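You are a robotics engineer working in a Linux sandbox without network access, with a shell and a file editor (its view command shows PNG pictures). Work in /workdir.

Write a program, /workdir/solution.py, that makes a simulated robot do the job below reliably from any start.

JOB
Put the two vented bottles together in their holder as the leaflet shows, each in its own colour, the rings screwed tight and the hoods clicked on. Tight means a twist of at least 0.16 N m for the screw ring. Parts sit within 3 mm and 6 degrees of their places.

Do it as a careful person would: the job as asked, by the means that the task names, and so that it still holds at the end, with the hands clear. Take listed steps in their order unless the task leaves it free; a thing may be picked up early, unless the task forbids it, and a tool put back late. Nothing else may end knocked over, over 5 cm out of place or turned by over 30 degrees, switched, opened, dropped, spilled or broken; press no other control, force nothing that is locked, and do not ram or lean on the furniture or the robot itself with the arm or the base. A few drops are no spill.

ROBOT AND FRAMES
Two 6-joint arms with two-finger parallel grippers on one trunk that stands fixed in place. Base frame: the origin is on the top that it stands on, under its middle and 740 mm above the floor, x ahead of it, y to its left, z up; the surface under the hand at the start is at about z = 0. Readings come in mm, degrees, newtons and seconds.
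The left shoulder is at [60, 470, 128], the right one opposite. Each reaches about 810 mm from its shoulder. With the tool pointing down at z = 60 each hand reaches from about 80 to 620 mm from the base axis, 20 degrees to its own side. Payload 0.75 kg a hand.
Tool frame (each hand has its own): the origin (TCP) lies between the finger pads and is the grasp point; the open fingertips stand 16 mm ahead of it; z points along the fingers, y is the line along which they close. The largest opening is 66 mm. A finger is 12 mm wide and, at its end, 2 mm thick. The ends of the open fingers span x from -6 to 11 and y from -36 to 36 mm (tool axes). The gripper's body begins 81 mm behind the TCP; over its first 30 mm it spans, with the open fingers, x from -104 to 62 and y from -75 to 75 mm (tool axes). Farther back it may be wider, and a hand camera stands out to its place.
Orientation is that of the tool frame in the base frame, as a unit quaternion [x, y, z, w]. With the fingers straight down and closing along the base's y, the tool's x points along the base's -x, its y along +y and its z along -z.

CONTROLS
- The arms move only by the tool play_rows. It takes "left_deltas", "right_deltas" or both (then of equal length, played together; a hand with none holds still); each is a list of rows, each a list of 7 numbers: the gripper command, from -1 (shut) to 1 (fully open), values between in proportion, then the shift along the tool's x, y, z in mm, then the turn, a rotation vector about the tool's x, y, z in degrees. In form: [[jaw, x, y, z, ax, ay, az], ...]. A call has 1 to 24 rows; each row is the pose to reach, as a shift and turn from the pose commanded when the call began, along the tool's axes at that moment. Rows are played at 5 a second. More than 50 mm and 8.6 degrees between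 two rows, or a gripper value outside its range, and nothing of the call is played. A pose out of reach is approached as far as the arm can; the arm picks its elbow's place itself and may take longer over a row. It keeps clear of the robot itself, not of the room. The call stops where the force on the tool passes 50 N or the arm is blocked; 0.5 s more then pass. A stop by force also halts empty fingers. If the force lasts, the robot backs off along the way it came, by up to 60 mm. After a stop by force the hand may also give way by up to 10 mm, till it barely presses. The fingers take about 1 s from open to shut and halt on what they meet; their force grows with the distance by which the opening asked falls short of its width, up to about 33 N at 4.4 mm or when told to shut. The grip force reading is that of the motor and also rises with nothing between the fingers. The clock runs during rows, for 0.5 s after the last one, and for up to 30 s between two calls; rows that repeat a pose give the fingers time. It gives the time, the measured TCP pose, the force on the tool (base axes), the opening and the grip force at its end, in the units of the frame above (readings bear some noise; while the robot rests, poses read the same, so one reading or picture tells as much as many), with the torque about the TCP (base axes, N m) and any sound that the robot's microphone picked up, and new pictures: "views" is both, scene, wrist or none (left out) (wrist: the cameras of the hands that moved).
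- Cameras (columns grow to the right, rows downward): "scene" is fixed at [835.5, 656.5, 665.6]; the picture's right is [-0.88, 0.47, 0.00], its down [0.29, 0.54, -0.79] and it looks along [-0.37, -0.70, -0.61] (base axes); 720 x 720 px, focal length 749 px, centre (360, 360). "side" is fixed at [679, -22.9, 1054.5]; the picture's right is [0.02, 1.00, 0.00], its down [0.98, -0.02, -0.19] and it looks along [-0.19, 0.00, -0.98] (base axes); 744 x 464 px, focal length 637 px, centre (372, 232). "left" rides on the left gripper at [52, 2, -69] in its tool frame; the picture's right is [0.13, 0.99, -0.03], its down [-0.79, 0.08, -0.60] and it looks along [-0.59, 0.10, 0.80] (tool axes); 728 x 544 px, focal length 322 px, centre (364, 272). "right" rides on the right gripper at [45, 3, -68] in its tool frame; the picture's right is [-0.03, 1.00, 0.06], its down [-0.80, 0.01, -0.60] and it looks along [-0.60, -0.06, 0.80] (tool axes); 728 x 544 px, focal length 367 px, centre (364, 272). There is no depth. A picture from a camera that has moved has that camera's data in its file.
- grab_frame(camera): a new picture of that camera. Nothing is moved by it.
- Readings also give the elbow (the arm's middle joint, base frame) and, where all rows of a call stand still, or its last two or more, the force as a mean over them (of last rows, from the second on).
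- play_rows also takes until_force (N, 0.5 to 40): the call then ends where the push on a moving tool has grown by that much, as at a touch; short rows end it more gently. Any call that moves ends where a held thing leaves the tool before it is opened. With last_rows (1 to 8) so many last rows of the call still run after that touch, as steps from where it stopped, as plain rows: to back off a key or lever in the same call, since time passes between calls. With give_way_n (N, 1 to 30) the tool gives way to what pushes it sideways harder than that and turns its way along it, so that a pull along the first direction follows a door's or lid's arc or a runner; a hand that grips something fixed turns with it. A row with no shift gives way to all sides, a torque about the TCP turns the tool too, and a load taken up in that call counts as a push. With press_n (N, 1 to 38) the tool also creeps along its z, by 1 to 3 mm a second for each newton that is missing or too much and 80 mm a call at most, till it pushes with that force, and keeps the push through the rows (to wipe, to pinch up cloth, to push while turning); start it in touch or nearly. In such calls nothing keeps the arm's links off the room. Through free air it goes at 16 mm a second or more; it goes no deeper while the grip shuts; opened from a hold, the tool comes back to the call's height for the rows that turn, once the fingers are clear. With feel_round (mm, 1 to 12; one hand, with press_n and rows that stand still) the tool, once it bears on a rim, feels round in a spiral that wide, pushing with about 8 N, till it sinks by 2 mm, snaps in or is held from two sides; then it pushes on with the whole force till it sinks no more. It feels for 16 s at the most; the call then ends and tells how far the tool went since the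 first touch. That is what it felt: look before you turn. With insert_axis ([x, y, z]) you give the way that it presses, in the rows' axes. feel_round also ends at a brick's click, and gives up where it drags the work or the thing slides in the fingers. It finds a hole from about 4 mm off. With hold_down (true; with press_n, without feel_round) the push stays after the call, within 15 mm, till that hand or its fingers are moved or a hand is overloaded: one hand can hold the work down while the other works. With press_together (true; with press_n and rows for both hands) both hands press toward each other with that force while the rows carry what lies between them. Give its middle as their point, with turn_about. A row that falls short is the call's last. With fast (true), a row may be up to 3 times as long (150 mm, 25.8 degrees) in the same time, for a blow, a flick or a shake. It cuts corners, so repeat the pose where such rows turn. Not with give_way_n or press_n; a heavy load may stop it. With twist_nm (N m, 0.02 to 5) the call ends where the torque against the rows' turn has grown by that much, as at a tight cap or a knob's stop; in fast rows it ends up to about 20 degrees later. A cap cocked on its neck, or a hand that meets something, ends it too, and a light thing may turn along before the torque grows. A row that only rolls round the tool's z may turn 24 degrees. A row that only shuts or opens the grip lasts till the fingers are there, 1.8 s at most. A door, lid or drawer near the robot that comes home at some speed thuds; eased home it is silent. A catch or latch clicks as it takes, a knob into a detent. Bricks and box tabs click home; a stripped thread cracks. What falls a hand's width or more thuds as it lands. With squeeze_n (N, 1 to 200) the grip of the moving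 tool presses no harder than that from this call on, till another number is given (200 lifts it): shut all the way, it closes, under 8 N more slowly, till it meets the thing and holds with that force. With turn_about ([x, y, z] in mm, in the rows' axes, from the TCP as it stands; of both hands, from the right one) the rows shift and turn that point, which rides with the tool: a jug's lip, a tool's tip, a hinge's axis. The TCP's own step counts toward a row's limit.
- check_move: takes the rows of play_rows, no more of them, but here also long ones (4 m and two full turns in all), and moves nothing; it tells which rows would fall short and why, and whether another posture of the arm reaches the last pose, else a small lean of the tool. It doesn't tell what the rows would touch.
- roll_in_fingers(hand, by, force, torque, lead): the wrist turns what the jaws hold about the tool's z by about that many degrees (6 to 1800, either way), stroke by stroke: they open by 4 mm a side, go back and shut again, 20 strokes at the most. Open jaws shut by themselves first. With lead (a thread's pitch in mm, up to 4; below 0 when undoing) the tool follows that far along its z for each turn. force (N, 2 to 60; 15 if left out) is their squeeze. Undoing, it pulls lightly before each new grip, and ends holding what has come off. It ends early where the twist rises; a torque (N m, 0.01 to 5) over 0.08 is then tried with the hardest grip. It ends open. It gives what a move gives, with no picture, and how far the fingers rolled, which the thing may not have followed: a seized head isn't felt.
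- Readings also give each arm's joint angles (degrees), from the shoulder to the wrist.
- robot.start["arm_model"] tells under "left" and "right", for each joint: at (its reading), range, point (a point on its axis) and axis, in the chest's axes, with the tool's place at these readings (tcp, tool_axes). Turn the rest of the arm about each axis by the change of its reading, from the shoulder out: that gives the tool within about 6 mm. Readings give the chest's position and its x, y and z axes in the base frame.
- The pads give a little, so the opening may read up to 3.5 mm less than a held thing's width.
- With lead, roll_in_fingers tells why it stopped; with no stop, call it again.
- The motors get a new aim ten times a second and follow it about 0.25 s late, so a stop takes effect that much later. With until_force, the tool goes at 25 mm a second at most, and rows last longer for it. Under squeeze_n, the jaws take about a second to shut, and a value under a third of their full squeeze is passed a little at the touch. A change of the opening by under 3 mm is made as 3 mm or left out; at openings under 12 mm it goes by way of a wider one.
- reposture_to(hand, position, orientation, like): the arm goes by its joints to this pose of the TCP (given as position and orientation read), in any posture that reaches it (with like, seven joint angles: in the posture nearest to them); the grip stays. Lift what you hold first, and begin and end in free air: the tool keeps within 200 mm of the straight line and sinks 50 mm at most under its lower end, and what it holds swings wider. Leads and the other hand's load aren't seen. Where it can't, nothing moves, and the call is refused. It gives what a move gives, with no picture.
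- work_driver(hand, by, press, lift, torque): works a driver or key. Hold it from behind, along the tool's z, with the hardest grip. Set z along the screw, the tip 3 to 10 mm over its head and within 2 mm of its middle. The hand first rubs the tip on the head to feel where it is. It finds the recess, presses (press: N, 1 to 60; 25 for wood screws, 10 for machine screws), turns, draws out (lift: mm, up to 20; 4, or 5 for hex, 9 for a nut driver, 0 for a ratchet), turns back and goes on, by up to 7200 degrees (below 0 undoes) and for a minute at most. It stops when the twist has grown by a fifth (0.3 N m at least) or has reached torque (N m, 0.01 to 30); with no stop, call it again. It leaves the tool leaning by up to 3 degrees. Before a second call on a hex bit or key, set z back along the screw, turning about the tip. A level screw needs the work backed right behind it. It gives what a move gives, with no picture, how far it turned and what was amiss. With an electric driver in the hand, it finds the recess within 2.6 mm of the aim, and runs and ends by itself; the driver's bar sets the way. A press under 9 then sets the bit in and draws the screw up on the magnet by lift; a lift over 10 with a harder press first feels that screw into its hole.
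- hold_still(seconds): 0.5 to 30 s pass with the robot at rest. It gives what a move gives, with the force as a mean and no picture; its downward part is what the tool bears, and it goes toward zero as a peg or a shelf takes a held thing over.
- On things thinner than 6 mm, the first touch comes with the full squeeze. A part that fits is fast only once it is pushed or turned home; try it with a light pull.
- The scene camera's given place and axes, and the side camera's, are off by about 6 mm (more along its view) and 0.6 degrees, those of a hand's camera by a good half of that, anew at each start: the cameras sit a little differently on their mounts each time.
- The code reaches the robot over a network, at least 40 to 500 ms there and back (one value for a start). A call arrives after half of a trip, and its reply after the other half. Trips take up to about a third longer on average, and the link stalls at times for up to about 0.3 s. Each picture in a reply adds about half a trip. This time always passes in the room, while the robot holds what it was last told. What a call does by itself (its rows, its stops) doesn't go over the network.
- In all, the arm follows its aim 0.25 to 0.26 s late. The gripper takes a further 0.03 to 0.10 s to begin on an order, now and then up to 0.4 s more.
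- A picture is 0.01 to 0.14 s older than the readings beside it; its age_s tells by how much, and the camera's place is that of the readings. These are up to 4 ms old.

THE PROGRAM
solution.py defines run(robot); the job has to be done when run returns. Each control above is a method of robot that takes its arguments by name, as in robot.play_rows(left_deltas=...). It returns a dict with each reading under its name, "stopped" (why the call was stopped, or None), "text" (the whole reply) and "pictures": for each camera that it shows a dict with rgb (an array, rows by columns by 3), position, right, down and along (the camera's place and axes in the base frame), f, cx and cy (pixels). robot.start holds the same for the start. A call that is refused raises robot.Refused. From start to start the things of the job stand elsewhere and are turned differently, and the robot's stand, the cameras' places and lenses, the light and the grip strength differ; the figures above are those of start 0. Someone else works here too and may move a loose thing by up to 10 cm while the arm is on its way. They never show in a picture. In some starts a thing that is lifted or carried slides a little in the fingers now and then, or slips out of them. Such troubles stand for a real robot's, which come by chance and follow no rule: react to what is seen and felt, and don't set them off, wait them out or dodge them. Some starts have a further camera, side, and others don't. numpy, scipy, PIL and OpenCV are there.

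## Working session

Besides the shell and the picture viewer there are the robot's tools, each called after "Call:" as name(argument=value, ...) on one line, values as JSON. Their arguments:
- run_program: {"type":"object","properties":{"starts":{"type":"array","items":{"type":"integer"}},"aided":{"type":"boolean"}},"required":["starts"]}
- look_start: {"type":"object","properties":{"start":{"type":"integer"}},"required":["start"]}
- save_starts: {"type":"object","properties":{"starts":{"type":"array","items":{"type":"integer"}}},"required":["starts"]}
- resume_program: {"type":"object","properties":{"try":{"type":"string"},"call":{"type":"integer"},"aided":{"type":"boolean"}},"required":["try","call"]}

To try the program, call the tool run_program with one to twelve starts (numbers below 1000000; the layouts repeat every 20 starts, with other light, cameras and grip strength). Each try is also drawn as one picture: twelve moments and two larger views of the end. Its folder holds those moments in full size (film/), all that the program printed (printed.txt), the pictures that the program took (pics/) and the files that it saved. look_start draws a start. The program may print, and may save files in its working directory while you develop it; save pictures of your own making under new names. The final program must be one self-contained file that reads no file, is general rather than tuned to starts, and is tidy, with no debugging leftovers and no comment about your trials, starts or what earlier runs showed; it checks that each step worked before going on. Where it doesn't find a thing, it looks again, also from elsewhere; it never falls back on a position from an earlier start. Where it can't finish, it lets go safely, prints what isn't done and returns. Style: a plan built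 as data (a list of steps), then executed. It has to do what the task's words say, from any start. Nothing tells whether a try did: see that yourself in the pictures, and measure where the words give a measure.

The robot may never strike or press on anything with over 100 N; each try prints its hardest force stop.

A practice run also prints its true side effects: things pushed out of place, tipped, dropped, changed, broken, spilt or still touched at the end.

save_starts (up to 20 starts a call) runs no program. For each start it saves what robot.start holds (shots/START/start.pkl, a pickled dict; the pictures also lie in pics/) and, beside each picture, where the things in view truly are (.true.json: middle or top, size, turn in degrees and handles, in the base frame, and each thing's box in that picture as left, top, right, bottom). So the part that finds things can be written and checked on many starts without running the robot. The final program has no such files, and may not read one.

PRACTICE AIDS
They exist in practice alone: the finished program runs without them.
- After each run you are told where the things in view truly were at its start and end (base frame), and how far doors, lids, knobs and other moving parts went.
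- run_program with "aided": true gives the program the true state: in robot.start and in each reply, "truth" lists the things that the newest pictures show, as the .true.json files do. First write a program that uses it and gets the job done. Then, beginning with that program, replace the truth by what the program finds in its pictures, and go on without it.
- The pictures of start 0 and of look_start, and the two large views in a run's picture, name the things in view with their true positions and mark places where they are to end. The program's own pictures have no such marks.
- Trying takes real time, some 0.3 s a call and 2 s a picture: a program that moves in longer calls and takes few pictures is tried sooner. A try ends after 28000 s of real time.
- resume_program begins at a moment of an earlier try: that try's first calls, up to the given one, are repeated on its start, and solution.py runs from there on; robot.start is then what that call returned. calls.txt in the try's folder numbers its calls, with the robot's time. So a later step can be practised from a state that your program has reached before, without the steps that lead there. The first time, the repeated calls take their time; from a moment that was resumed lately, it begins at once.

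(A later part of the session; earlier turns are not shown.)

```bash
cd /workdir && cat src/80_job*
```

```text
# ---------------------------------------------------------------- the job

ROUND = spin(Z, np.arange(0, 360, 15))


@dataclass
class Grip:
    """How a thing is held: the height of the pads on it, its width there, and the fingers' settings."""

    height: float
    width: float
    opening: float
    squeeze: float
    most_lean: float = 180
    lift: float = 20

    def tools(self, scale):
        """The tool poses in the thing's frame, one for each lean from its axis. From the side they reach deeper."""
        leans = np.arange(-self.most_lean, self.most_lean + 1, 10)
        pinches = Z * self.height * scale - 3 * np.outer(np.sin(np.radians(leans)) ** 3, X)
        return shift(pinches) @ spin(Y, leans) @ DOWN @ shift(-PINCH)


@dataclass
class Seat:
    """Where a part goes, and how it gets there."""

    height: float  # of its foot over the bottle's
    entry: float  # how far above its place it has to be lined up
    clear: float  # how far above its place it can move sideways
    lip: float = 0  # the height on it of the edge that has to fit
    drop: float = -7  # how far above its place the hand aims at the lowest
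    slack: float = 3  # how far above its place it may seem to sit


GRIPS = {BOTTLE: Grip(64, 53, OPEN, 20), VENT: Grip(83, 23, 33, 15, 80, lift=58), TEAT: Grip(12, 29, 58, 8, 80),
         RING: Grip(10.5, 52, OPEN, 25), HOOD: Grip(11.5, 49, OPEN, 15)}
WALL, WELL = Grip(22, 4, 22, 25, 30), Grip(23, 60, OPEN, 25, 70)  # for sliding the holder
STEM = Grip(48, 7.4, 30, 15)  # for turning a vent over
PRESS = Grip(48, 14, 14, 0, 20)  # the fingertips just over a hood
SEATS = {BOTTLE: Seat(0, 31, 44), VENT: Seat(27.5, 12, 84, 66.5), TEAT: Seat(101.5, 18, 30),
         RING: Seat(96.5, 14, 57), HOOD: Seat(107, 11, 47, drop=3, slack=7)}
THREAD = 5.5  # how far the ring goes down as it is screwed on
TIGHT = 0.16  # N m
REACH = 540  # how far from its shoulder an arm works at ease with the fingers straight down


class Stack:
    """One well of the holder, with the arm on its side and the parts that go there."""

    def __init__(self, world, arm, colour):
        self.world, self.arm = world, arm
        self.twists, self.clicked = [], False
        self.parts = {shape: max((part for part in world.parts if part.shape is shape),
                                 key=lambda part: (part.tint == colour, arm.sign * part.middle[1]))
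                      for shape in SEATS}

    @property
    def well(self):
        return np.array([self.arm.sign * WELL_OFFSET, 0, WELL_FLOOR]) * self.world.scale

    @property
    def seated(self):
        return [part for shape, part in self.parts.items() if self.has(shape)]

    @property
    def tight(self):
        """Whether the twist on the ring was read once well above what is asked, or often just above it."""
        return ramp(np.array(self.twists), TIGHT, 1.25 * TIGHT).sum() >= 1

    def base(self, shape):
        return self.world.holder if shape is BOTTLE else self.parts[BOTTLE]

    def seat(self, shape):
        height = SEATS[shape].height - THREAD * (shape is RING and bool(self.twists))
        return self.base(shape).pose @ shift(self.well if shape is BOTTLE else Z * height * self.world.scale)

    def has(self, shape):
        return self.parts[shape].seen and self.parts[shape].parent is self.base(shape)

    def fits(self, part):
        """Whether a part is in its place, give or take what the cameras can't tell; if held, whether it will drop in."""
        seat, miss = SEATS[part.shape], inv(self.seat(part.shape)) @ part.pose
        lip = Z * seat.lip * part.scale
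        x, y, z = apply(miss, lip) - lip
        return np.hypot(x, y) < 4 and -4 < z < seat.slack and tilt(miss) < (14 if part.parent in self.world.arms else 7)


class Job:
    """The things that the robot can do to the bottles."""

    def __init__(self, robot):
        self.world = World(robot)
        self.planner = Planner(self.world)
        self.stacks, self.home, self.dropped, self.reach = {}, None, None, REACH
        self.fumbled = self.inspected = False

    # ------------------------------------------------------------ looking

    def survey(self):
        """Looks round, finds all things and reads from the leaflet which colour goes where."""
        world, views = self.world, []
        for arm in world.arms:
            arm.jump(lookout(arm, 0))
        for arm, index in itertools.product(world.arms, range(len(LOOKOUTS))):
            arm.follow(arm.route(arm.angles, lookout(arm, index)))
            views.append(View(arm, world.other(arm)))
        world.calibrate(views)
        for arm, tray in zip(world.arms, world.trays):
            views += self.planner.circle(arm, tray.pose[:3, 3]) if tray.seen else []
        world.discover(views)
        for thing in world.things:
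            self.find(thing)
        colours = world.read_leaflet(views)
        if not colours:
            raise Trouble("the leaflet can't be read")
        self.stacks = {arm.side: Stack(world, arm, colour) for arm, colour in zip(world.arms, colours)}
        self.home = world.holder.pose

    def find(self, thing):
        """Looks for a lost thing: round where it was, and then all over the table."""
        world = self.world
        places = list(grid((330, 560), (-480, -240, 0, 240, 480), [0]))
        if thing.parent:
            last = thing.middle * (1, 1, 0)
            places = [last, *sorted(places, key=lambda place: norm(place - last))]
        for place in places:
            if thing.seen:
                return
            views = self.planner.circle(world.left if place[1] > 0 else world.right, place)
            for least, toppled in ((0.7, False), (0.55, True)) if views else ():
                world.search(views, [thing], least, toppled)
        if not thing.seen:
            raise Trouble(f"the {thing} is not to be found")

    def watch(self, thing, *arms):
        """Looks again, and makes sure that a thing is still about where it was."""
        world, before = self.world, thing.middle
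        thing.shake()
        world.search(world.look(*arms), [thing if thing.parent is world.table else world.holder], 0.7)
        if not thing.known or norm(thing.middle - before) > 6:
            raise Trouble(f"the {thing} has moved")

    def inspect(self):
        """Checks what shows of the finished bottles, with the hands away from them."""
        self.find(self.world.holder)
        for stack in self.stacks.values():
            for shape in (BOTTLE, HOOD):
                self.withdraw()
                self.confirm(stack.parts[shape], stack)
        self.withdraw()
        self.inspected = True

    def confirm(self, part, stack):
        """Makes sure that a part sits in its place: from all sides, if the first looks leave doubt."""
        world = self.world
        self.find(world.holder)
        lean = 0.7 if part.shape is BOTTLE else 3
        part.attach(stack.base(part.shape), stack.seat(part.shape), (2, 2, 2, lean, lean, 0.1))
        for _ in range(2):
            part.shake()
            world.look(*world.arms)
        if part.known and part.evidence.support > 0.45 and stack.fits(part):
            return
        self.find(world.holder)
        views = self.planner.circle(stack.arm, part.middle)
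        part.attach(part.parent, stack.seat(part.shape), (4, 4, 4, 6, 6, 0.1))
        world.update(views, WIDE)
        part = stack.parts[BOTTLE] if stack.parts[BOTTLE].evidence.lacking else part
        if part.evidence.support < 0.4 or not stack.fits(part):
            world.lose(part, stack.seat(part.shape))
            world.search(views, [part], 0.55, toppled=True)
            raise Trouble(f"the {part} does not sit in its place")

    # ------------------------------------------------------------ taking and leaving

    def choose(self, part, grip, places, lift, ignore=()):
        """The arm and the tool pose with which a part is best taken to get to one of some places."""
        tools, ignore = grip.tools(part.scale)[:, None], [*self.world.arms, part, *ignore]
        grasps = part.pose @ ROUND @ tools
        costs = np.array([self.planner.handling(arm, grasps, grip, grip.lift, ignore)
                          + self.planner.handling(arm, places @ tools, grip, lift, ignore).min(1, keepdims=True)
                          for arm in self.world.arms]) + 200 * abs(grasps[..., :3, 0] @ self.world.astride(part))
        side, *grasp = np.unravel_index(costs.argmin(), costs.shape)
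        return (self.world.arms[side], grasps[tuple(grasp)]) if np.isfinite(costs.min()) else None

    def close_in(self, thing, grip, arm, tool):
        """Brings the fingers round a thing, guided by the camera."""
        local = inv(thing.pose) @ tool
        self.planner.park(self.world.other(arm))
        arm.open()
        self.planner.travel(arm, arm.nearest(tool @ shift(-Z * STANDOFF)))
        self.watch(thing, arm)
        arm.move(thing.pose @ shift(Z * 3) @ local @ shift(-Z * 24))
        self.watch(thing, arm)
        arm.open(grip.opening)
        arm.move(thing.pose @ local, pace=10)
        arm.settle(thing.pose @ local, PINCH)

    def grasp(self, thing, grip, arm, tool):
        self.close_in(thing, grip, arm, tool)
        if abs(arm.shut(grip.squeeze) - grip.width * thing.scale) > 5:
            raise Trouble(f"the fingers missed the {thing}")

    def pick(self, part, grip, arm, tool):
        """Takes a part up. The pads centre it and square it up between them."""
        self.grasp(part, grip, arm, tool)
        held, inward = shift(Z * grip.height * part.scale), self.world.astride(part)
        (x, _, z), position = (inv(arm.pose) @ part.pose @ held)[:3, 2:].T
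        local = shift(position * (1, 0, 1)) @ spin(Y, np.degrees(np.arctan2(x, z))) @ inv(held)
        part.attach(arm, arm.pose @ local, HELD)
        arm.held, self.dropped = part, None
        if inward.any():
            self.pry(arm, inward)
        arm.move(shift(Z * grip.lift) @ arm.pose, pace=10)

    def pry(self, arm, inward):
        """Levers the held part off a tray's rim, but leaves it there if it is stuck fast."""
        part, at, axis = arm.held, arm.held.pose, np.cross(Z, inward)
        edge = shift(at[:3, 3] + inward * part.shape.radius * part.scale)
        arm.move(edge @ spin(axis, 10) @ inv(edge) @ arm.pose, free=False)
        if axis @ arm.reading("ft_torque") < -0.5:
            self.world.lay(part, at)
            self.let_go(arm, OPEN)
            raise Trouble(f"the {part} is stuck fast on the tray's rim")

    def let_go(self, arm, opening):
        arm.held, back = None, arm.pose @ shift(-Z * STANDOFF)
        arm.relax()
        arm.open(opening)
        arm.move(arm.tool_at(arm.nearest(back)), pace=12)

    def spots(self, part):
        """Poses in which to leave a part on the roomiest spot of each tray, for each tilt from the best on."""
        others = cKDTree(np.concatenate([thing.points(thing.pose)[:, :2] for thing in self.world.in_sight
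                                         if thing is not part]))
        floor = grid(np.arange(-80, 81, 10), np.arange(-45, 46, 10), [TRAY_FLOOR]) * part.scale
        spots = [points[others.query(points[:, :2])[0].argmax()]
                 for points in (apply(tray.pose, floor) for tray in self.world.trays)]
        for rest in (76, 45, 20) if part.shape is VENT else (0, 35, 90):
            yield np.concatenate([shift(spot) @ ROUND @ part.shape.resting(rest, part.scale) @ spin(Z, turn)
                                  for spot in spots for turn in (0, 180)])

    def set_down(self, arm, grip):
        """Leaves the held part on a tray."""
        part = arm.held
        for spots in self.spots(part):
            costs = self.planner.handling(arm, spots @ inv(part.local), grip, 20, [part])
            if np.isfinite(costs.min()):
                break
        tool = spots[cheapest(costs, f"set the {part} down")] @ inv(part.local)
        self.planner.travel(arm, arm.nearest(shift(Z * 20) @ tool))
        arm.move(tool, pace=5, free=False)
        self.world.lose(part, part.pose)
        self.let_go(arm, grip.opening)

    def turn_over(self, part):
        """Takes a part anyhow, and sets it down so that it is easier to take."""
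        grip = STEM if part.shape is VENT else GRIPS[part.shape]
        for spots in self.spots(part):
            if choice := self.choose(part, grip, spots, 20):
                self.pick(part, grip, *choice)
                return self.set_down(part.parent, grip)
        raise Trouble(f"no posture to take the {part}")

    # ------------------------------------------------------------ putting together

    def fit(self, side, shape):
        """Puts a part in its place, and checks that it sits there. After two failures it is taken up anew."""
        world, stack = self.world, self.stacks[side]
        part, grip, self.inspected = stack.parts[shape], GRIPS[shape], False
        if self.fumbled:
            self.withdraw()
        self.fumbled = part.parent in world.arms
        self.find(world.holder)
        if not part.seen and norm((part.middle - stack.seat(shape)[:3, 3])[:2]) < 45:
            world.lose(part, stack.seat(shape))
        self.find(part)
        if part.parent is world.table and (part is self.dropped or not stack.fits(part)):
            choice = self.choose(part, grip, stack.seat(shape) @ ROUND, SEATS[shape].clear, stack.seated)
            if not choice:
                return self.turn_over(part)
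            self.pick(part, grip, *choice)
            stack.twists = [] if shape is RING else stack.twists
        if (arm := part.parent) in world.arms:
            self.put(arm, stack)
            world.lay(part, part.pose)
            self.let_go(arm, grip.opening)
        if shape in (TEAT, RING):
            stack.parts[VENT if shape is TEAT else TEAT].covered = True
        self.confirm(part, stack)

    def put(self, arm, stack):
        """Carries the held part over its seat, lines it up by the cameras and lowers it in."""
        world, part = self.world, arm.held
        seat, lip = SEATS[part.shape], Z * SEATS[part.shape].lip * part.scale
        world.look(arm)
        tools = stack.seat(part.shape) @ ROUND @ inv(part.local)
        costs = self.planner.handling(arm, tools, GRIPS[part.shape], seat.clear, [part, *stack.seated])
        turn = ROUND[cheapest(costs, f"seat the {part}")]

        def over(height):
            return stack.seat(part.shape) @ shift(Z * height * part.scale) @ turn @ inv(part.local)

        def look():
            for thing in stack.seated[-1:]:
                thing.shake()
            self.watch(world.holder, *world.arms)

        self.planner.travel(arm, arm.nearest(over(seat.clear)))
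        for stops in ((seat.clear, seat.entry), (seat.entry,)):
            for height in stops:
                arm.move(over(height), pace=12, free=len(stops) > 1)
                look()
                arm.settle(over(height), apply(part.local, lip))
            for height in np.maximum((seat.entry - 15, -3, -7), seat.drop):
                if (inv(stack.seat(part.shape)) @ part.pose)[2, 3] > 1:
                    arm.inch(over(height), apply(part.local, lip), free=False)
            look()
            if stack.fits(part):
                return
        raise Trouble(f"the {part} does not go in")

    def tighten(self, side):
        """Screws a ring down till the twist shows that it is tight.

        Pressed into its well, the bottle turns along only at a twist that grows with the pressure.
        """
        world, stack = self.world, self.stacks[side]
        arm, ring, grip = stack.arm, stack.parts[RING], GRIPS[RING]

        def around(roll):
            centre = apply(ring.pose, Z * (grip.height * ring.scale + PINCH[2] - 1))
            return pointing(centre, bearing(centre - arm.chain.shoulder), 0, roll + arm.offsets[5])

        def twist():
            return np.mean([arm.roll(13) for _ in range(3)])

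        self.find(world.holder)
        self.close_in(ring, grip, arm, around(-160))
        drag = np.mean([twist(), twist()])
        for stroke in range(5):
            arm.roll(-160 - arm.angles[5])
            self.watch(ring, arm)
            arm.settle(around(-160), PINCH)
            at = arm.pose
            arm.shut(200)
            arm.push(at, 20)
            arm.roll(170 if stroke > 1 else 300)
            for force in (20, 31, 41, 44) if stroke > 1 else ():
                arm.push(at, force)
                stack.twists.append(twist() - drag)
                if stack.twists[-1] > 1.5 * TIGHT:
                    break
            arm.relax()
            ring.attach(ring.parent, shift(Z * (arm.pose[2, 3] - at[2, 3])) @ ring.pose, (0.5, 0.5, 1.5, 1, 1, 0.1))
            arm.open()
            arm.move(shift(-Z * 4) @ arm.pose, pace=4, free=False)  # strips off a ring that clings to a finger
            ring.shake(3)
            world.look(arm)
            arm.settle(around(arm.angles[5]), PINCH)
            if stack.tight:
                break
        self.let_go(arm, OPEN)
        self.confirm(ring, stack)

    def click(self, side):
        """Presses a hood down with the fingertips, harder and harder, until it is heard to snap on."""
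        world, stack = self.world, self.stacks[side]
        arm, hood = stack.arm, stack.parts[HOOD]

        def snapped():
            return any("snap" in hand.heard for hand in world.arms)

        if not snapped():
            self.find(world.holder)
            tools = hood.pose @ ROUND @ PRESS.tools(hood.scale)[:, None]
            costs = self.planner.awkwardness(arm, approach(tools, PRESS), [*world.arms, *stack.seated])
            self.close_in(hood, PRESS, arm, tools[cheapest(costs, f"press the {hood}")])
            at = arm.pose
            arm.move(shift(-Z * 5) @ at, pace=3, free=False)
            for force in (10, 18, 26, 34, 42):
                if not snapped():
                    arm.push(at, force)
            self.let_go(arm, PRESS.opening + 6)
            arm.open()
        stack.clicked = snapped()
        world.left.heard = world.right.heard = ""
        if not stack.clicked:
            self.confirm(hood, stack)

    # ------------------------------------------------------------ moving the holder

    def stretch(self, at):
        """How far the arms have to reach to their wells, with the holder at a pose."""
        return np.max([norm((apply(at, stack.well) - stack.arm.chain.shoulder)[..., :2], axis=-1)
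                       for stack in self.stacks.values()], 0)

    def within_reach(self):
        return self.stretch(self.world.holder.pose) < self.reach or all(stack.tight for stack in self.stacks.values())

    def at_home(self):
        off = gap(self.home, self.world.holder.pose)
        return norm(off[:2]) < 40 and abs(off[5]) < 22

    def berth(self):
        """The best place to work on the holder that it can be slid to."""
        world, now = self.world, self.world.holder.pose
        x, y, yaw = grid(np.arange(350, 460, 6), np.arange(-36, 37, 6), np.arange(74, 107, 4)).T
        ways = np.c_[x - now[0, 3], y - now[1, 3], np.zeros((len(x), 3)), yaw - bearing(now[:3, 0])]
        plate = grid(np.linspace(-105, 105, 13), np.linspace(-48, 48, 6), [2]) * world.scale
        loose = [thing for thing in world.in_sight if thing.parent is world.table and thing is not world.holder]
        room = np.array([[thing.distance(points).min(-1) for thing in loose]
                         for share in np.linspace(0, 1, 7) for points in [apply(nudged(now, ways * share), plate)]])
        cost = ((self.stretch(nudged(now, ways)) - REACH + 10).clip(0) + 0.15 * norm(ways * (1, 1, 0, 0, 0, 4), axis=1)
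                + ((14 - room[-1]).clip(0) + np.where(room.min(0) > np.minimum(room[0] - 1, 6), 0, np.inf)).sum(0))
        return nudged(now, ways[cheapest(cost, "slide the holder")])

    def slide(self, homeward):
        """Slides the holder by the wall of an empty well, or else by a full well from the side."""
        world, holder = self.world, self.world.holder
        self.withdraw()
        self.find(holder)
        goal = self.home if homeward else self.berth()
        empty = [stack for stack in self.stacks.values() if not stack.has(BOTTLE)]
        grip, radii = (WALL, (-WELL_WALL, WELL_WALL)) if empty else (WELL, (0,))
        holds = [shift(stack.well * X) @ ROUND @ shift(Y * radius * world.scale)
                 for stack in empty or self.stacks.values() for radius in radii]
        grasps = (np.array(holds)[:, :, None] @ grip.tools(world.scale)).reshape(-1, 4, 4)
        costs = [0.5 * norm(apply(grasps, PINCH)[:, :2], axis=1) + self.planner.sliding(arm, grasps, grip, goal)
                 for arm in world.arms]
        side, grasp = cheapest(costs, "slide the holder")
        arm, self.inspected = world.arms[side], False
        self.grasp(holder, grip, arm, holder.pose @ grasps[grasp])
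        local = inv(holder.pose) @ arm.pose
        arm.move(shift(Z) @ goal @ local, pace=8, free=False)
        world.lay(holder, arm.pose @ inv(local))
        self.reach = self.reach if homeward else max(self.reach, self.stretch(goal)) + 6
        self.let_go(arm, grip.opening)
        self.withdraw()
        holder.seen = False
        world.search(world.look(*world.arms), [holder], 0.75)
        self.find(holder)

    # ------------------------------------------------------------ getting clear

    def recover(self):
        """Brings both hands into free air after some trouble, and notes what they have lost."""
        for arm in self.world.arms:
            part = arm.held
            if part and arm.lost_hold():
                self.world.lose(part, part.pose)
                arm.held, self.dropped = None, part
            arm.relax()
            if not arm.held:
                arm.open(min(arm.reading("width") + 18, OPEN))
            if arm.pose[2, 3] < 190:
                arm.follow(arm.rise(arm.angles, 200 - arm.pose[2, 3]), free=False)
            if not arm.aim_known:
                arm.jump(arm.angles)

    def withdraw(self):
        """Leaves whatever is still held on a tray, and takes both hands out of the way."""
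        for arm in self.world.arms:
            if arm.held:
                self.set_down(arm, GRIPS[arm.held.shape])
            self.planner.park(arm)
            arm.open()
```

```bash
cd /workdir && cat src/20_shapes* src/60_world*
```

```text
# ---------------------------------------------------------------- shapes

CIRCLE = apply(spin(Z, np.arange(0.1, 360, 7.5)), X)


class Piece:
    """A convex solid: a profile of (radius, height) turned about z, and pulled apart by a stretch.

    A bore (radius, floor) hollows it from above. A backdrop never hides another piece.
    """

    def __init__(self, *profile, tint=None, stretch=(0, 0), place=np.eye(4), bore=None, backdrop=False):
        self.tint, self.stretch, self.bore, self.backdrop = tint, stretch, bore, backdrop
        self.into = inv(place)
        self.points = apply(place, np.concatenate(
            [CIRCLE * radius + np.sign(CIRCLE) * (*stretch, 0) + Z * height for radius, height in profile]))
        corners = np.array([(0, profile[0][1]), *profile, (0, profile[-1][1])], float)
        self.normals = unit(np.diff(corners, axis=0)[:, ::-1] * (1, -1))
        self.offsets = (self.normals * corners[:-1]).sum(1)

    def distance(self, points):
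        local = apply(self.into, points)
        radius, height = norm(np.maximum(abs(local[:, :2]) - self.stretch, 0), axis=1), local[:, 2]
        distance = (self.normals @ [radius, height] - self.offsets[:, None]).max(0)
        if self.bore:
            distance = np.maximum(distance, np.minimum(self.bore[0] - radius, height - self.bore[1]))
        return distance


class Border:
    """A circle (radius, height) where a tint begins, on a face with the given outward direction."""

    def __init__(self, at, toward, outward, tint=None, centre=(0, 0, 0)):
        self.tint = tint
        self.points = CIRCLE * at[0] + Z * at[1] + centre
        self.toward = CIRCLE * toward[0] + Z * toward[1]
        self.outward = CIRCLE * outward[0] + Z * outward[1]


class Shape:
    """A kind of thing at its nominal size, with the tilts at which it can rest on a table."""

    def __init__(self, name, pieces, borders=(), rests=(0,), scales=True):
        self.name, self.pieces, self.borders, self.rests, self.scales = name, pieces, borders, rests, scales
        self.points = np.concatenate([piece.points for piece in pieces])
        self.height = self.points[:, 2].max()
        self.middle = Z * self.height / 2
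        self.extent = norm(self.points - self.middle, axis=1).max()
        self.radius = norm(self.points[:, :2], axis=1).max()
        self.round = not any(any(piece.stretch) for piece in pieces)

    def resting(self, rest, scale):
        """Its pose when it rests at a tilt on z = 0, with its middle over the origin."""
        lying = spin(Y, rest) @ shift(-self.middle * scale)
        return shift(-Z * apply(lying, self.points * scale)[:, 2].min()) @ lying

    def attitudes(self, rests, scale):
        """Its resting poses, turned in all the ways that can be told apart."""
        for rest in rests:
            yaws = np.arange(0, 360, 15 if rest % 180 else 360) if self.round else np.arange(50, 131, 4)
            yield from spin(Z, yaws) @ self.resting(rest, scale)


TRAY_FLOOR, TRAY_RIM, PLATE = 3.5, 11.0, 6.0
WELL_OFFSET, WELL_FLOOR, WELL_WALL = 57.0, 8.0, 29.2
SOCKET = (0, 50, 0)
LEAFLET_FACE = shift((0, -96, 5)) @ spin(X, 60) @ shift(Y * 155)

BOTTLE = Shape("bottle", [Piece((24, 0), (26.7, 3), (26.7, 75), (21.2, 86), bore=(18, 2), tint="clear"),
                          Piece((21.2, 86), (21.2, 99), bore=(18, 2), tint="clear")],
               [Border((27, 64.5), (0, 1), (1, 0)), Border((27, 76), (0, -1), (1, 0))], rests=(0, 90, 180))
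VENT = Shape("vent", [Piece((3, 0), (3.85, 2), (3.85, 66)), Piece((15.8, 66), (16.7, 67.2), (17.1, 72)),
                      Piece((20.9, 72), (20.9, 74.4)), Piece((12, 74.4), (11.3, 83.8), (9.8, 85.8))],
             rests=(0, 76, 86, 134, 180))
TEAT = Shape("teat", [Piece((21, 0), (21, 2.5)), Piece((16.6, 2.5), (16.6, 11), (13.8, 15.7), (6.1, 23)),
                      Piece((6.1, 23), (6.1, 35), (4.2, 38.5), (0.5, 40))], rests=(0, 113))
RING = Shape("ring", [Piece((26.2, 0), (26.3, 15.5), (22.4, 21), bore=(17, -99))],
             [Border((17.2, 21), (1, 0), (0, 1)), Border((23, 0), (1, 0), (0, -1))], rests=(0, 90, 180))
HOOD = Shape("hood", [Piece((25.4, 0), (24.9, 10), (24.3, 17), (23.2, 23), (21.6, 28), (19, 33.3),
                            (15.3, 37.1), (7, 39.6), (0.5, 40))], rests=(0, 100, 140, 180))
HOLDER = Shape("holder", [Piece((3, 0), (3, PLATE), stretch=(102, 45), backdrop=True)]
               + [Piece((30.6, PLATE), (30.6, 32), place=shift(X * x), bore=(27.6, WELL_FLOOR), tint="clear")
                  for x in (-WELL_OFFSET, WELL_OFFSET)])
TRAY = Shape("tray", [Piece((12, 0), (14, TRAY_RIM), stretch=(126, 86), bore=(11, TRAY_FLOOR), backdrop=True),
                      Piece((7, 3), (7, 49), place=shift(SOCKET), tint="clear")])
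LEAFLET = Shape("leaflet", [Piece((1, 0), (1, 2), stretch=(209, 95), backdrop=True),
                            Piece((1, -2), (1, 0), stretch=(209, 142), place=LEAFLET_FACE, backdrop=True)],
                scales=False)

OPEN, TIP = 66.0, 16.4  # the widest opening, and the z of the fingertips
PINCH = np.array([4.0, 0, 10])  # the point between the pads with which things are taken
# Cuts through a finger: z, least x, greatest x, thickness.
FINGER = np.array([(TIP, -1.3, 8.6, 2), (-42, -11, 23.5, 15), (-58, -14, 38, 36), (-81, -14, 44, 42)])
# Balls that cover the gripper's body, the box on its back and the wrist: x, y, z, radius.
PALM = np.array([*((x, y, -102, 23) for x in (-10, 15, 40) for y in (-54, -27, 0, 27, 54)),
                 (-55, 0, -125, 30), (-85, 0, -115, 36), (0, 0, -145, 38), (0, 0, -190, 38)], float)


def finger_cuts(opening, sign, z):
    """For each z, six points round one finger, in the tool frame."""
    low, high, thick = (np.interp(-z, -FINGER[:, 0], column) for column in FINGER.T[1:])
    return np.stack([np.c_[x, sign * (opening / 2 + y), z]
                     for x in (low, (low + high) / 2, high) for y in (0 * thick, thick)], 1)


# ---------------------------------------------------------------- finding and following things

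COLOURS = ("teal", "orange")
HELD = (1.5, 0.5, 1.5, 0.7, 1, 0.7)  # the spread of a part's pose between the pads
WIDE, NARROW = (20, 14, 9, 6, 4, 3), (5, 4, 3, 3)  # how many pixels off each round of a fit looks for edges


class World:
    """The arms and the things, as far as the pictures have told about them."""

    SCALE_SPREAD = (0.04,)

    def __init__(self, robot):
        self.belief = Belief()
        self.left, self.right = self.arms = [Arm(robot, side, self.belief) for side in ("left", "right")]
        self.table, self.scale_block = Table(self.belief), self.belief.add(self.SCALE_SPREAD)
        self.holder, self.leaflet = Thing(self, HOLDER, "pale"), Thing(self, LEAFLET, "pale")
        self.trays = [Thing(self, TRAY, "pale") for _ in COLOURS]
        self.parts = [Thing(self, shape, tint or colour) for colour in COLOURS for shape, tint
                      in ((BOTTLE, None), (VENT, "blue"), (TEAT, "latex"), (RING, None), (HOOD, None))]
        self.things = [*self.trays, self.holder, self.leaflet, *self.parts]
        self.random = np.random.default_rng(0)

    @property
    def scale(self):
        return 0.98 + self.belief.value[self.scale_block[0]]

    @property
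    def in_sight(self):
        return [thing for thing in self.things if thing.known and not thing.covered]

    def other(self, arm):
        return self.right if arm.side == "left" else self.left

    def floor(self, points):
        """The height above the table of what lies under points: a tray, its rim or the holder's plate."""
        heights = np.zeros(len(points))
        for thing in (*self.trays, self.holder):
            if thing.parent:
                local = apply(inv(thing.pose), points)[:, :2] / self.scale
                radius = norm(np.maximum(abs(local) - thing.shape.pieces[0].stretch, 0), axis=1)
                heights += (np.where(radius < 3, PLATE, 0) if thing is self.holder
                            else np.select([radius < 10, radius < 15], [TRAY_FLOOR, TRAY_RIM]))
        return heights * self.scale

    def astride(self, part):
        """The direction into the tray on whose rim a part is wedged upright; zero if it isn't."""
        foot = part.points(part.pose)[:len(CIRCLE)]
        inside, outside = (foot[np.isclose(self.floor(foot), height * self.scale)] for height in (TRAY_FLOOR, 0))
        if min(len(inside), len(outside)) < 4 or foot[:, 2].mean() > self.table.height + TRAY_RIM - 3:
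            return np.zeros(3)
        return unit((inside.mean(0) - outside.mean(0)) * (1, 1, 0))

    def lay(self, thing, at):
        """Notes that a thing rests on the table near a pose: upright, if it is on level ground."""
        middle = shift(thing.shape.middle * thing.scale)
        level = levelled(at @ middle) @ inv(middle)
        floor = self.floor(thing.points(level)[:len(CIRCLE)]) * thing.shape.round
        level[2, 3] = self.table.height + floor[0]
        if not thing.shape.round:
            thing.attach(self.table, level, (30, 30, 0.1, 0.03, 0.03, 10))
        elif tilt(at) < 12 and np.ptp(floor) < 0.5 and abs(level[2, 3] - at[2, 3]) < 7:
            thing.attach(self.table, level, (30, 30, 0.5, 0.3, 0.3, 0.3))
        else:
            thing.attach(self.table, at, (30, 30, 5, 8, 8, 8))

    def lose(self, thing, at):
        """Notes that a thing has to be looked for, first of all near a pose."""
        self.lay(thing, at)
        thing.seen = False

    def fit(self, views, things, reaches, fingers=False):
        """Moves the unknowns until the outlines of things lie on the edges in the views.

        A hand's view of its own load counts only where that load is fitted by itself.
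        """
        for reach in reaches:
            rows, evidence = [np.zeros((0, len(self.belief.value) + 1))], dict.fromkeys(things, Evidence())
            for view in views:
                view.aim()
                poses = {thing: thing.pose for thing in self.in_sight}
                silhouettes = [s for thing, at in poses.items() for s in view.silhouettes(thing, at)]
                free, camera = view.free(), view.arm.camera_twists()
                if fingers:
                    rows.append(self.equations(view, view.fingertips(), view.arm.twists() - camera, reach)[0])
                for thing in things:
                    for outline, count in view.outlines(thing, poses[thing], silhouettes).values():
                        outline = outline.only(view.shows(view.project(outline.points)[0], free))
                        if len(outline.points) < 8:
                            continue
                        origin = poses[thing][:3, 3] if thing.shape.scales else None
                        equations, support = self.equations(view, outline, thing.twists() - camera, reach, origin)
                        if thing is not view.arm.held or len(things) == 1:
                            rows.append(equations)
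                        if norm(outline.points - view.camera[:3, 3], axis=1).mean() < SIGHT:
                            shown = len(outline.points) / count
                            evidence[thing] += (Evidence(shown, shown * support) if outline.tint == thing.tint
                                                else Evidence(clear=shown * support))
            rows = np.concatenate(rows)
            information = rows[:, :-1].T @ rows[:, :-1]
            self.belief.improve(information, rows[:, :-1].T @ rows[:, -1])
        for view in views:
            view.aim()
        return information, evidence

    def equations(self, view, outline, twists, reach, origin=None):
        """Weighted rows (slopes, then miss) for an outline, and the share of it that has an edge."""
        wrenches = view.wrenches(outline)
        doubt = np.sqrt(((wrenches @ (twists @ self.belief.covariance @ twists.T)) * wrenches).sum(1).max())
        reach = int(min(reach, 4 + 3 * doubt))
        miss, quality = view.measure(outline, reach)
        noise = np.hypot(max(0.7, reach / 4), 0.4 * norm(wrenches[:, :3], axis=1))
        support = np.mean(quality * ramp(abs(miss) / noise, 2.2, 1.2))
        weight = quality / (1 + (miss / noise / 1.5) ** 2) ** 2 * ramp(support, 0.1, 0.4)
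        weight *= {"clear": 0.15, "pale": 0.5}.get(outline.tint, 1.0)
        slopes = wrenches @ twists
        if origin is not None:
            slopes[:, self.scale_block[0]] = (wrenches[:, :3] * (outline.points - origin)).sum(1) / self.scale
        return np.c_[slopes, miss] * (np.sqrt(weight) / noise)[:, None], support

    def sight_in(self, views):
        """Tries out places of one hand's camera until the fingers are where its views show them."""
        shifts, merit = grid(*[np.arange(-12, 13)] * 3), 0
        for view in views:
            outline = view.fingertips()
            pixels, _ = view.project(outline.points - (shifts @ view.arm.pose[:3, :3].T)[:, None])
            inside, outside = (view.tinted(pixels + off * outline.normals, "dark") for off in (-4, 4))
            merit += (inside - outside).sum(1)
        self.belief.value[views[0].arm.block[12:15]] += shifts[np.argmax(merit)]
        self.belief.accept(self.fit(views, [], NARROW, fingers=True)[0])

    def register(self, views):
        """Tries out values of the unknowns until the known things are roughly where the views show them."""
        self.belief.value, lines = self.belief.mean.copy(), []
        for view in views:
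            view.aim()
            silhouettes = [s for thing in self.in_sight for s in view.silhouettes(thing, thing.pose)]
            free, camera = view.free(), view.arm.camera_twists()
            lines += [(view, free, outline.only(slice(None, None, 3)), thing.twists() - camera)
                      for thing in self.in_sight for outline, _ in view.outlines(thing, thing.pose, silhouettes).values()
                      if outline.tint == thing.tint and len(outline.points) > 8]
        best = np.zeros(len(self.belief.value))
        for spread in (1.3, 0.7, 0.35, 0.15) if lines else ():
            trials = self.random.multivariate_normal(best, self.belief.covariance * spread ** 2, 1500, check_valid="ignore")
            merit = 0
            for view, free, outline, twists in lines:
                moves = trials @ twists.T
                found, shown = view.match(outline, apply(pose(rot(np.degrees(moves[:, 3:])), moves[:, :3]), outline.points), 6, free)
                merit += (found - 0.2 * shown) * len(outline.points)
            best = trials[np.argsort(-merit)[:3]].mean(0)
        self.belief.value += best

    def balance(self, views):
        """Learns each camera's white from the holder and the leaflet."""
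        whites = {arm.side: [np.ones((1, 3))] for arm in self.arms}
        for view in views:
            white = [s for thing in (self.holder, self.leaflet) if thing.seen for s in view.silhouettes(thing, thing.pose)]
            usable = ~view.free(white) & view.free() & (view.tints["pale"] > 128) & (view.raw.max(2) < 250)
            whites[view.arm.side].append(view.raw[usable] + 1.0)
        for arm in self.arms:
            arm.white[:] = np.median(unit(np.concatenate(whites[arm.side])), 0) * 3 ** 0.5
        for view in views:
            view.develop()

    def match(self, sights, thing, at, offsets, slack, doubt):
        """How well a thing's outline fits some (view, free pixels) at each offset from a pose."""
        tally = np.zeros((2, len(offsets)))
        for view, free in sights:
            outline, count = view.outlines(thing, at, view.silhouettes(thing, at)).get(thing.tint, (None, 0))
            if count > 8:
                outline = outline.only(slice(None, None, max(1, count // 40)))
                tally += view.match(outline, outline.points + offsets[:, None], slack, free)
        return tally[0] / (tally[1] + doubt)

    def resting(self, views, thing, rests):
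        """For each patch of the table and each attitude, how well a thing fits there at best, and where."""
        shape = thing.shape
        slack, step = (2, 3.0) if shape.round else (6, 8.0)
        offsets = grid(*[np.arange(-10, 10) * step] * 2, [0])
        cells = grid(np.arange(90, 800, 20 * step), np.arange(-800, 801, 20 * step), [self.table.height])
        cells[:, 2] += self.floor(cells).clip(0, TRAY_FLOOR) * shape.round
        sights = [(view, view.free([s for other in self.in_sight for s in view.silhouettes(other, other.pose)
                                    if not s.backdrop or other is self.leaflet or not shape.round])) for view in views]
        worth = [view.busy(cells + shape.middle, shape.extent + 14 * step, thing.tint, slack, free)
                 for view, free in sights]
        for (cell, *worthy), attitude in itertools.product(zip(cells, *worth), shape.attitudes(rests, thing.scale)):
            if any(worthy):
                at = shift(cell) @ attitude
                merit = self.match(itertools.compress(sights, worthy), thing, at, offsets, slack, len(views) ** 0.5 / 4)
                yield merit.max(), shift(offsets[merit.argmax()]) @ at

    def leaning(self, views, thing):
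        """For each lean, how well a part fits at best near where it last was, and where."""
        offsets = grid(np.arange(-18, 19, 3), np.arange(-18, 19, 3), np.arange(-6, 19, 3))
        sights, middle = [(view, view.free()) for view in views], shift(thing.shape.middle * thing.scale)
        for lean in grid([0], [0], [0], *[np.arange(-42, 43, 14)] * 2, [0]):
            at = nudged(thing.pose @ middle, lean) @ inv(middle)
            merit = self.match(sights, thing, at, offsets, 2, len(views) ** 0.5 / 4)
            yield merit.max(), shift(offsets[merit.argmax()]) @ at

    def candidates(self, views, thing, toppled):
        """A few distinct poses at which a thing's outline fits the views best."""
        found, kept = list(self.resting(views, thing, thing.shape.rests if toppled else (0,))), []
        if toppled and thing.parent and thing.shape.round:
            found += self.leaning(views, thing)
        for merit, at in sorted(found, key=lambda entry: -entry[0]):
            if merit < 0.15 or len(kept) == 4:
                break
            if all(norm(thing.points(at) - thing.points(rival), axis=1).mean() > 15 for rival in kept):
                kept.append(at)
        return kept + [thing.pose] if thing.parent else kept

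    def trial(self, views, thing, at):
        """Fits a thing near a pose. Tells how well, and where from the first camera, but notes nothing."""
        saved, state, shape = copy.deepcopy(vars(self.belief)), dict(vars(thing)), thing.shape
        lean = 0.1 if not shape.round else 3 if tilt(at) < 1 else 8
        thing.attach(self.table, at, (15, 15, 3 if shape.round else 0.1, lean, lean, 10))
        evidence = self.fit(views, [thing], NARROW if shape.round else WIDE[1:])[1][thing]
        filling = np.concatenate([[1], *(view.filling(thing) for view in views)]).mean()
        merit = evidence.support * ramp(evidence.shown / len(views) ** 0.5, 0.2, 0.55) * ramp(filling, 0.2, 0.7)
        if shape is BOTTLE:  # its band alone looks the same either way up
            merit *= 0.7 + 0.3 * ramp(evidence.clear / (evidence.shown + 0.01), 0.1, 0.4)
        seen_as = inv(views[0].arm.camera) @ thing.pose
        vars(self.belief).update(saved)
        vars(thing).update(state)
        for view in views:
            view.aim()
        return merit, seen_as

    def search(self, views, things, least, toppled=False):
        """Looks for those of these things that are lost; also for toppled ones, if asked."""
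        finds, kinds = [], {(thing.tint, thing.shape.name): thing for thing in things if not thing.seen}
        for kind, thing in sorted(kinds.items()):
            finds += [(*self.trial(views, thing, at), kind) for at in self.candidates(views, thing, toppled)]
        for merit, seen_as, kind in sorted(finds, key=lambda entry: -entry[0]):
            at = views[0].camera @ seen_as
            lost = [thing for thing in things
                    if not thing.seen and (thing.tint, thing.shape.name) == kind and self.possible(thing, at)]
            if merit > least and lost:
                self.lay(lost[0], at)
                self.belief.accept(self.fit(views, lost[:1], NARROW if lost[0].shape.round else WIDE)[0])

    def possible(self, thing, at):
        """Whether a pose is not taken by something else; a tray also has to stand before its arm."""
        middle = apply(at, thing.shape.middle * thing.scale)
        if thing in self.trays and norm(middle[:2] - (480, 310 * self.arms[self.trays.index(thing)].sign)) > 210:
            return False
        return all(norm((other.middle - middle)[:2]) > (25 if thing.shape.round else 120) for other in self.in_sight
                   if other.shape.round == thing.shape.round and (other.parent is self.table or other.shape is thing.shape))

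    def follow_load(self, arm, views):
        """Notes how a held part has slid or tipped between the pads, which squash it a little.

        The other hand's view is trusted only as to the tipping.
        """
        part, tool, merit = arm.held, arm.pose, 0
        slides = grid(np.arange(-12, 13), [0], np.arange(-12, 13)) @ tool[:3, :3].T
        turns = grid(np.arange(-32, 33, 4), np.arange(-16, 17, 4)) @ [Y, np.cross(Y, part.local[:3, 2])]
        turned = pose(rot(turns), PINCH) @ shift(-PINCH) @ part.local
        squashed = np.diag([1, 0.92 if part.shape is TEAT else 0.97, 1, 1]) @ turned
        for view, free in ((view, view.free()) for view in views):
            fits = np.array([self.match([(view, free)], part, at, slides, 4, 0.1) for at in tool @ squashed])
            merit = merit + (fits if view.arm.held else fits.max(1, keepdims=True))
        doubt = np.add.outer(0.07 * np.sqrt(norm(turns, axis=1)), 0.035 * np.sqrt(norm(slides, axis=1)))
        turn, slide = np.unravel_index(np.argmax(merit - doubt * len(views) ** 0.5), doubt.shape)
        if doubt[turn, slide]:
            part.attach(arm, shift(slides[slide]) @ tool @ turned[turn], HELD)

    def look(self, *arms):
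        """Takes a picture with each arm, and brings the model up to date. Returns the views."""
        views = [View(arm, self.other(arm)) for arm in arms]
        for arm in arms:
            if arm.held:
                self.follow_load(arm, views)
        self.update(views, WIDE)
        return views

    def update(self, views, reaches, fingers=False):
        """Fits the known things to views. Loose ones that should show there but do not are lost."""
        information, evidence = self.fit(views, self.in_sight, reaches, fingers)
        if reaches is WIDE and sum(evidence.values(), Evidence()).support < 0.5:
            self.register(views)
            information, evidence = self.fit(views, self.in_sight, reaches)
        self.belief.accept(information)
        for thing in self.things:
            thing.evidence = evidence.get(thing, Evidence())
            if thing.evidence.lacking and thing.parent is self.table:
                thing.seen = False

    def calibrate(self, views):
        """Learns the arms' errors from how the trays and the holder show in the first views."""
        for arm in self.arms:
            self.sight_in([view for view in views if view.arm.side == arm.side])
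        waiting = list(views)
        for least, view in itertools.product((0.72, 0.58), views):
            if view in waiting:
                self.register([view])
                information, evidence = self.fit([view], self.in_sight, WIDE)
                evidence = sum(evidence.values(), Evidence())
                if evidence.shown > 0.5 and evidence.support > 0.55:
                    self.belief.accept(information)
                    waiting.remove(view)
                else:
                    self.belief.value = self.belief.mean.copy()
            view.aim()
            self.search([view], [self.trays[view.arm.side == "right"]], least)
            self.search([view], [self.holder], 0.88)
        self.adjust(views)
        for thing in self.in_sight:
            thing.seen = thing.evidence.support > 0.55
        self.search(views, [self.holder], 0.7)
        self.search(views, [*self.trays, self.leaflet], 0.45)
        self.balance(views)

    def adjust(self, views):
        """Fits everything anew to all these views together."""
        for view in views:
            self.belief.forget(view.arm.wobble, Arm.WOBBLE)
        for arm in self.arms:
            self.belief.forget(arm.block, Arm.SPREAD)
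        self.belief.forget(self.table.block, Table.SPREAD)
        self.belief.forget(self.scale_block, self.SCALE_SPREAD)
        for thing in self.in_sight:
            self.lay(thing, thing.pose)
        self.update(views, (8, *NARROW), fingers=True)

    def discover(self, views):
        """Finds the parts in the first views."""
        self.search(views, self.parts, 0.62)
        self.search(views, self.parts, 0.55, toppled=True)
        self.adjust(views)

    def read_leaflet(self, views):
        """The colours of the left and the right bottle in the leaflet's picture from above, if it shows."""
        panel = grid(np.arange(108, 208), np.arange(-150, -50), [0])
        points = apply(self.leaflet.pose @ LEAFLET_FACE, panel)
        votes = np.zeros((len(COLOURS), len(panel)))
        for view in views:
            pixels, depth = view.project(points)
            shown = view.shows(pixels, view.free()) & (depth > 50)
            votes += [(view.tinted(pixels, colour) > 0.6) * shown for colour in COLOURS]
        if votes.sum(1).min() > 50:
            return [COLOURS[i] for i in np.argsort(-votes @ points[:, 1] / votes.sum(1))]
```

```bash
cd /workdir && cat src/10_kin* src/30_belief*
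```

```text
# ---------------------------------------------------------------- kinematics

class Chain:
    """A six-joint arm with a ball wrist. Its angles are zero with the arm stretched along x."""

    AXES = (Z, Y, Y, X, Y, X)
    TOOL = pose(np.array([-Z, Y, X]).T)

    def __init__(self, model, chest):
        self.real = [i for i, (low, high) in enumerate(model["range"]) if high > low]
        points, axes, at, ranges = (np.array(model[key])[self.real]
                                    for key in ("point", "axis", "at", "range"))
        self.shoulder = points[1] + chest
        self.upper, self.fore = norm(points[2] - points[1]), norm(points[4] - points[2])
        self.hand = norm(model["tcp"] - points[4])
        angles = self.solve(squared_up(model["tool_axes"], model["tcp"] + chest))
        self.sign = np.sign((self.joints(angles)[0] * axes).sum(1))
        self.zero = angles - self.sign * at
        self.low, self.high = np.sort(ranges.T * self.sign + self.zero, 0)

    def from_reading(self, reading):
        return np.array(reading)[self.real] * self.sign + self.zero

    def to_reading(self, angles):
        reading = np.zeros(7)
        reading[self.real] = (angles - self.zero) * self.sign
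        return reading.tolist()

    def frames(self, angles):
        """The frame at the far end of each link."""
        frame, frames = shift(self.shoulder), []
        lengths = (0, self.upper, self.fore, 0, 0, self.hand)
        for axis, angle, length in zip(self.AXES, np.moveaxis(angles, -1, 0), lengths):
            frame = frame @ spin(axis, angle) @ shift(X * length)
            frames.append(frame)
        return frames

    def joints(self, angles):
        """The axes of the joints, and a point on each."""
        frames = self.frames(angles)
        return (np.array([frame[:3, :3] @ axis for frame, axis in zip(frames, self.AXES)]),
                np.array([self.shoulder] + [frame[:3, 3] for frame in frames[:-1]]))

    def tool(self, angles):
        return self.frames(angles)[-1] @ self.TOOL

    def solve(self, tool):
        """The angles that give a tool pose with the elbow up, or come near it with the elbow at 10."""
        x, y, z = np.moveaxis(apply(tool, -Z * self.hand) - self.shoulder, -1, 0)
        cosine = (x * x + y * y + z * z - self.upper ** 2 - self.fore ** 2) / (2 * self.upper * self.fore)
        waist, elbow = np.arctan2(y, x), np.arccos(np.clip(cosine, -1, np.cos(np.radians(10))))
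        lift = (np.arctan2(-z, np.hypot(x, y))
                - np.arctan2(self.fore * np.sin(elbow), self.upper + self.fore * np.cos(elbow)))
        forearm = spin(Z, np.degrees(waist)) @ spin(Y, np.degrees(lift + elbow))
        r = np.moveaxis(inv(forearm) @ tool @ inv(self.TOOL), (-2, -1), (0, 1))
        wrist = np.arctan2(r[1, 0], -r[2, 0]), np.arccos(np.clip(r[0, 0], -1, 1)), np.arctan2(r[0, 1], r[0, 2])
        return np.degrees(np.stack([waist, lift, elbow, *wrist], -1))


# ---------------------------------------------------------------- what is known

class Belief:
    """All unknown errors: their best values, and their mean and covariance before the newest look."""

    def __init__(self):
        self.value, self.mean, self.covariance = np.zeros(0), np.zeros(0), np.zeros((0, 0))

    def add(self, spread):
        block = np.arange(len(self.value), len(self.value) + len(spread))
        self.value, self.mean, self.covariance = (
            np.pad(array, (0, len(spread))) for array in (self.value, self.mean, self.covariance))
        self.forget(block, spread)
        return block

    def forget(self, block, spread):
        """Drops what pictures told about these unknowns, but keeps their values as a first guess."""
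        self.mean[block] = self.covariance[block] = self.covariance[:, block] = 0
        self.loosen(block, spread)

    def restart(self, block, spread):
        self.value[block] = 0
        self.forget(block, spread)

    def loosen(self, block, spread):
        self.covariance[block, block] += np.square(spread)

    def posterior(self, information):
        covariance = np.linalg.solve(np.eye(len(self.value)) + self.covariance @ information, self.covariance)
        return (covariance + covariance.T) / 2

    def improve(self, information, pull):
        self.value = self.mean + self.posterior(information) @ (pull + information @ (self.value - self.mean))

    def accept(self, information):
        self.mean, self.covariance = self.value.copy(), self.posterior(information)


@dataclass
class Evidence:
    """How much outline should show in some views, and how much was found; a whole one counts 1."""

    shown: float = 0.0
    found: float = 0.0
    clear: float = 0.0  # how much was found of the outline of its clear pieces

    def __add__(self, other):
        return Evidence(self.shown + other.shown, self.found + other.found, self.clear + other.clear)

    @property
    def support(self):
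        return self.found / max(self.shown, 1e-6)

    @property
    def lacking(self):
        return self.shown > 0.45 and self.support < 0.25


class Thing:
    """A thing, at an uncertain pose on its parent: the table, the holder or an arm."""

    def __init__(self, world, shape, tint):
        self.world, self.shape, self.tint = world, shape, tint
        self.block = world.belief.add(np.zeros(6))
        self.parent = self.anchor = None
        self.seen, self.covered, self.evidence = False, False, Evidence()

    def __str__(self):
        return self.shape.name if self.tint == "pale" else f"{self.tint} {self.shape.name}"

    def attach(self, parent, at, spread):
        self.parent, self.anchor, self.seen = parent, inv(parent.pose) @ at, True
        self.world.belief.restart(self.block, spread)

    @property
    def known(self):
        return self.seen and (self.parent.known if isinstance(self.parent, Thing) else True)

    @property
    def scale(self):
        return self.world.scale if self.shape.scales else 1.0

    @property
    def local(self):
        middle = shift(self.shape.middle)
        return nudged(self.anchor @ middle, self.world.belief.value[self.block]) @ inv(middle)

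    @property
    def pose(self):
        return self.parent.pose @ self.local

    @property
    def middle(self):
        return apply(self.pose, self.shape.middle * self.scale)

    def points(self, at):
        return apply(at, self.shape.points * self.scale)

    def shake(self, strength=1.0):
        """Allows for it having shifted a little on what it stands on."""
        if isinstance(self.parent, Thing):
            self.parent.shake(strength)
            self.world.belief.loosen(self.block, (0.4, 0.4, 0.1, 0.4, 0.4, 0))
        else:
            self.world.belief.loosen(self.block, np.multiply(strength, (1.5, 1.5, 0, 0, 0, 1)))

    def twists(self):
        """How each unknown moves it."""
        twists = self.parent.twists()
        twists[:, self.block] = nudge_twists(self.parent.pose, apply(self.pose, self.shape.middle))
        return twists

    def distance(self, points, cutoff=70.0):
        """How far points lie from it; all that is farther than the cutoff counts as that far."""
        local = apply(inv(self.pose), points) / self.scale
        near = np.square(local - self.shape.middle).sum(-1) < (self.shape.extent + cutoff) ** 2
        distance = np.full(near.shape, cutoff)
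        if near.any():
            distance[near] = np.min([piece.distance(local[near]) for piece in self.shape.pieces], 0) * self.scale
        return distance


class Table:
    """The level top on which everything stands."""

    SPREAD = (7.0,)

    def __init__(self, belief):
        self.belief, self.block = belief, belief.add(self.SPREAD)

    @property
    def height(self):
        return self.belief.value[self.block[0]]

    @property
    def pose(self):
        return shift(Z * self.height)

    def twists(self):
        twists = np.zeros((6, len(self.belief.value)))
        twists[2, self.block] = 1
        return twists
```

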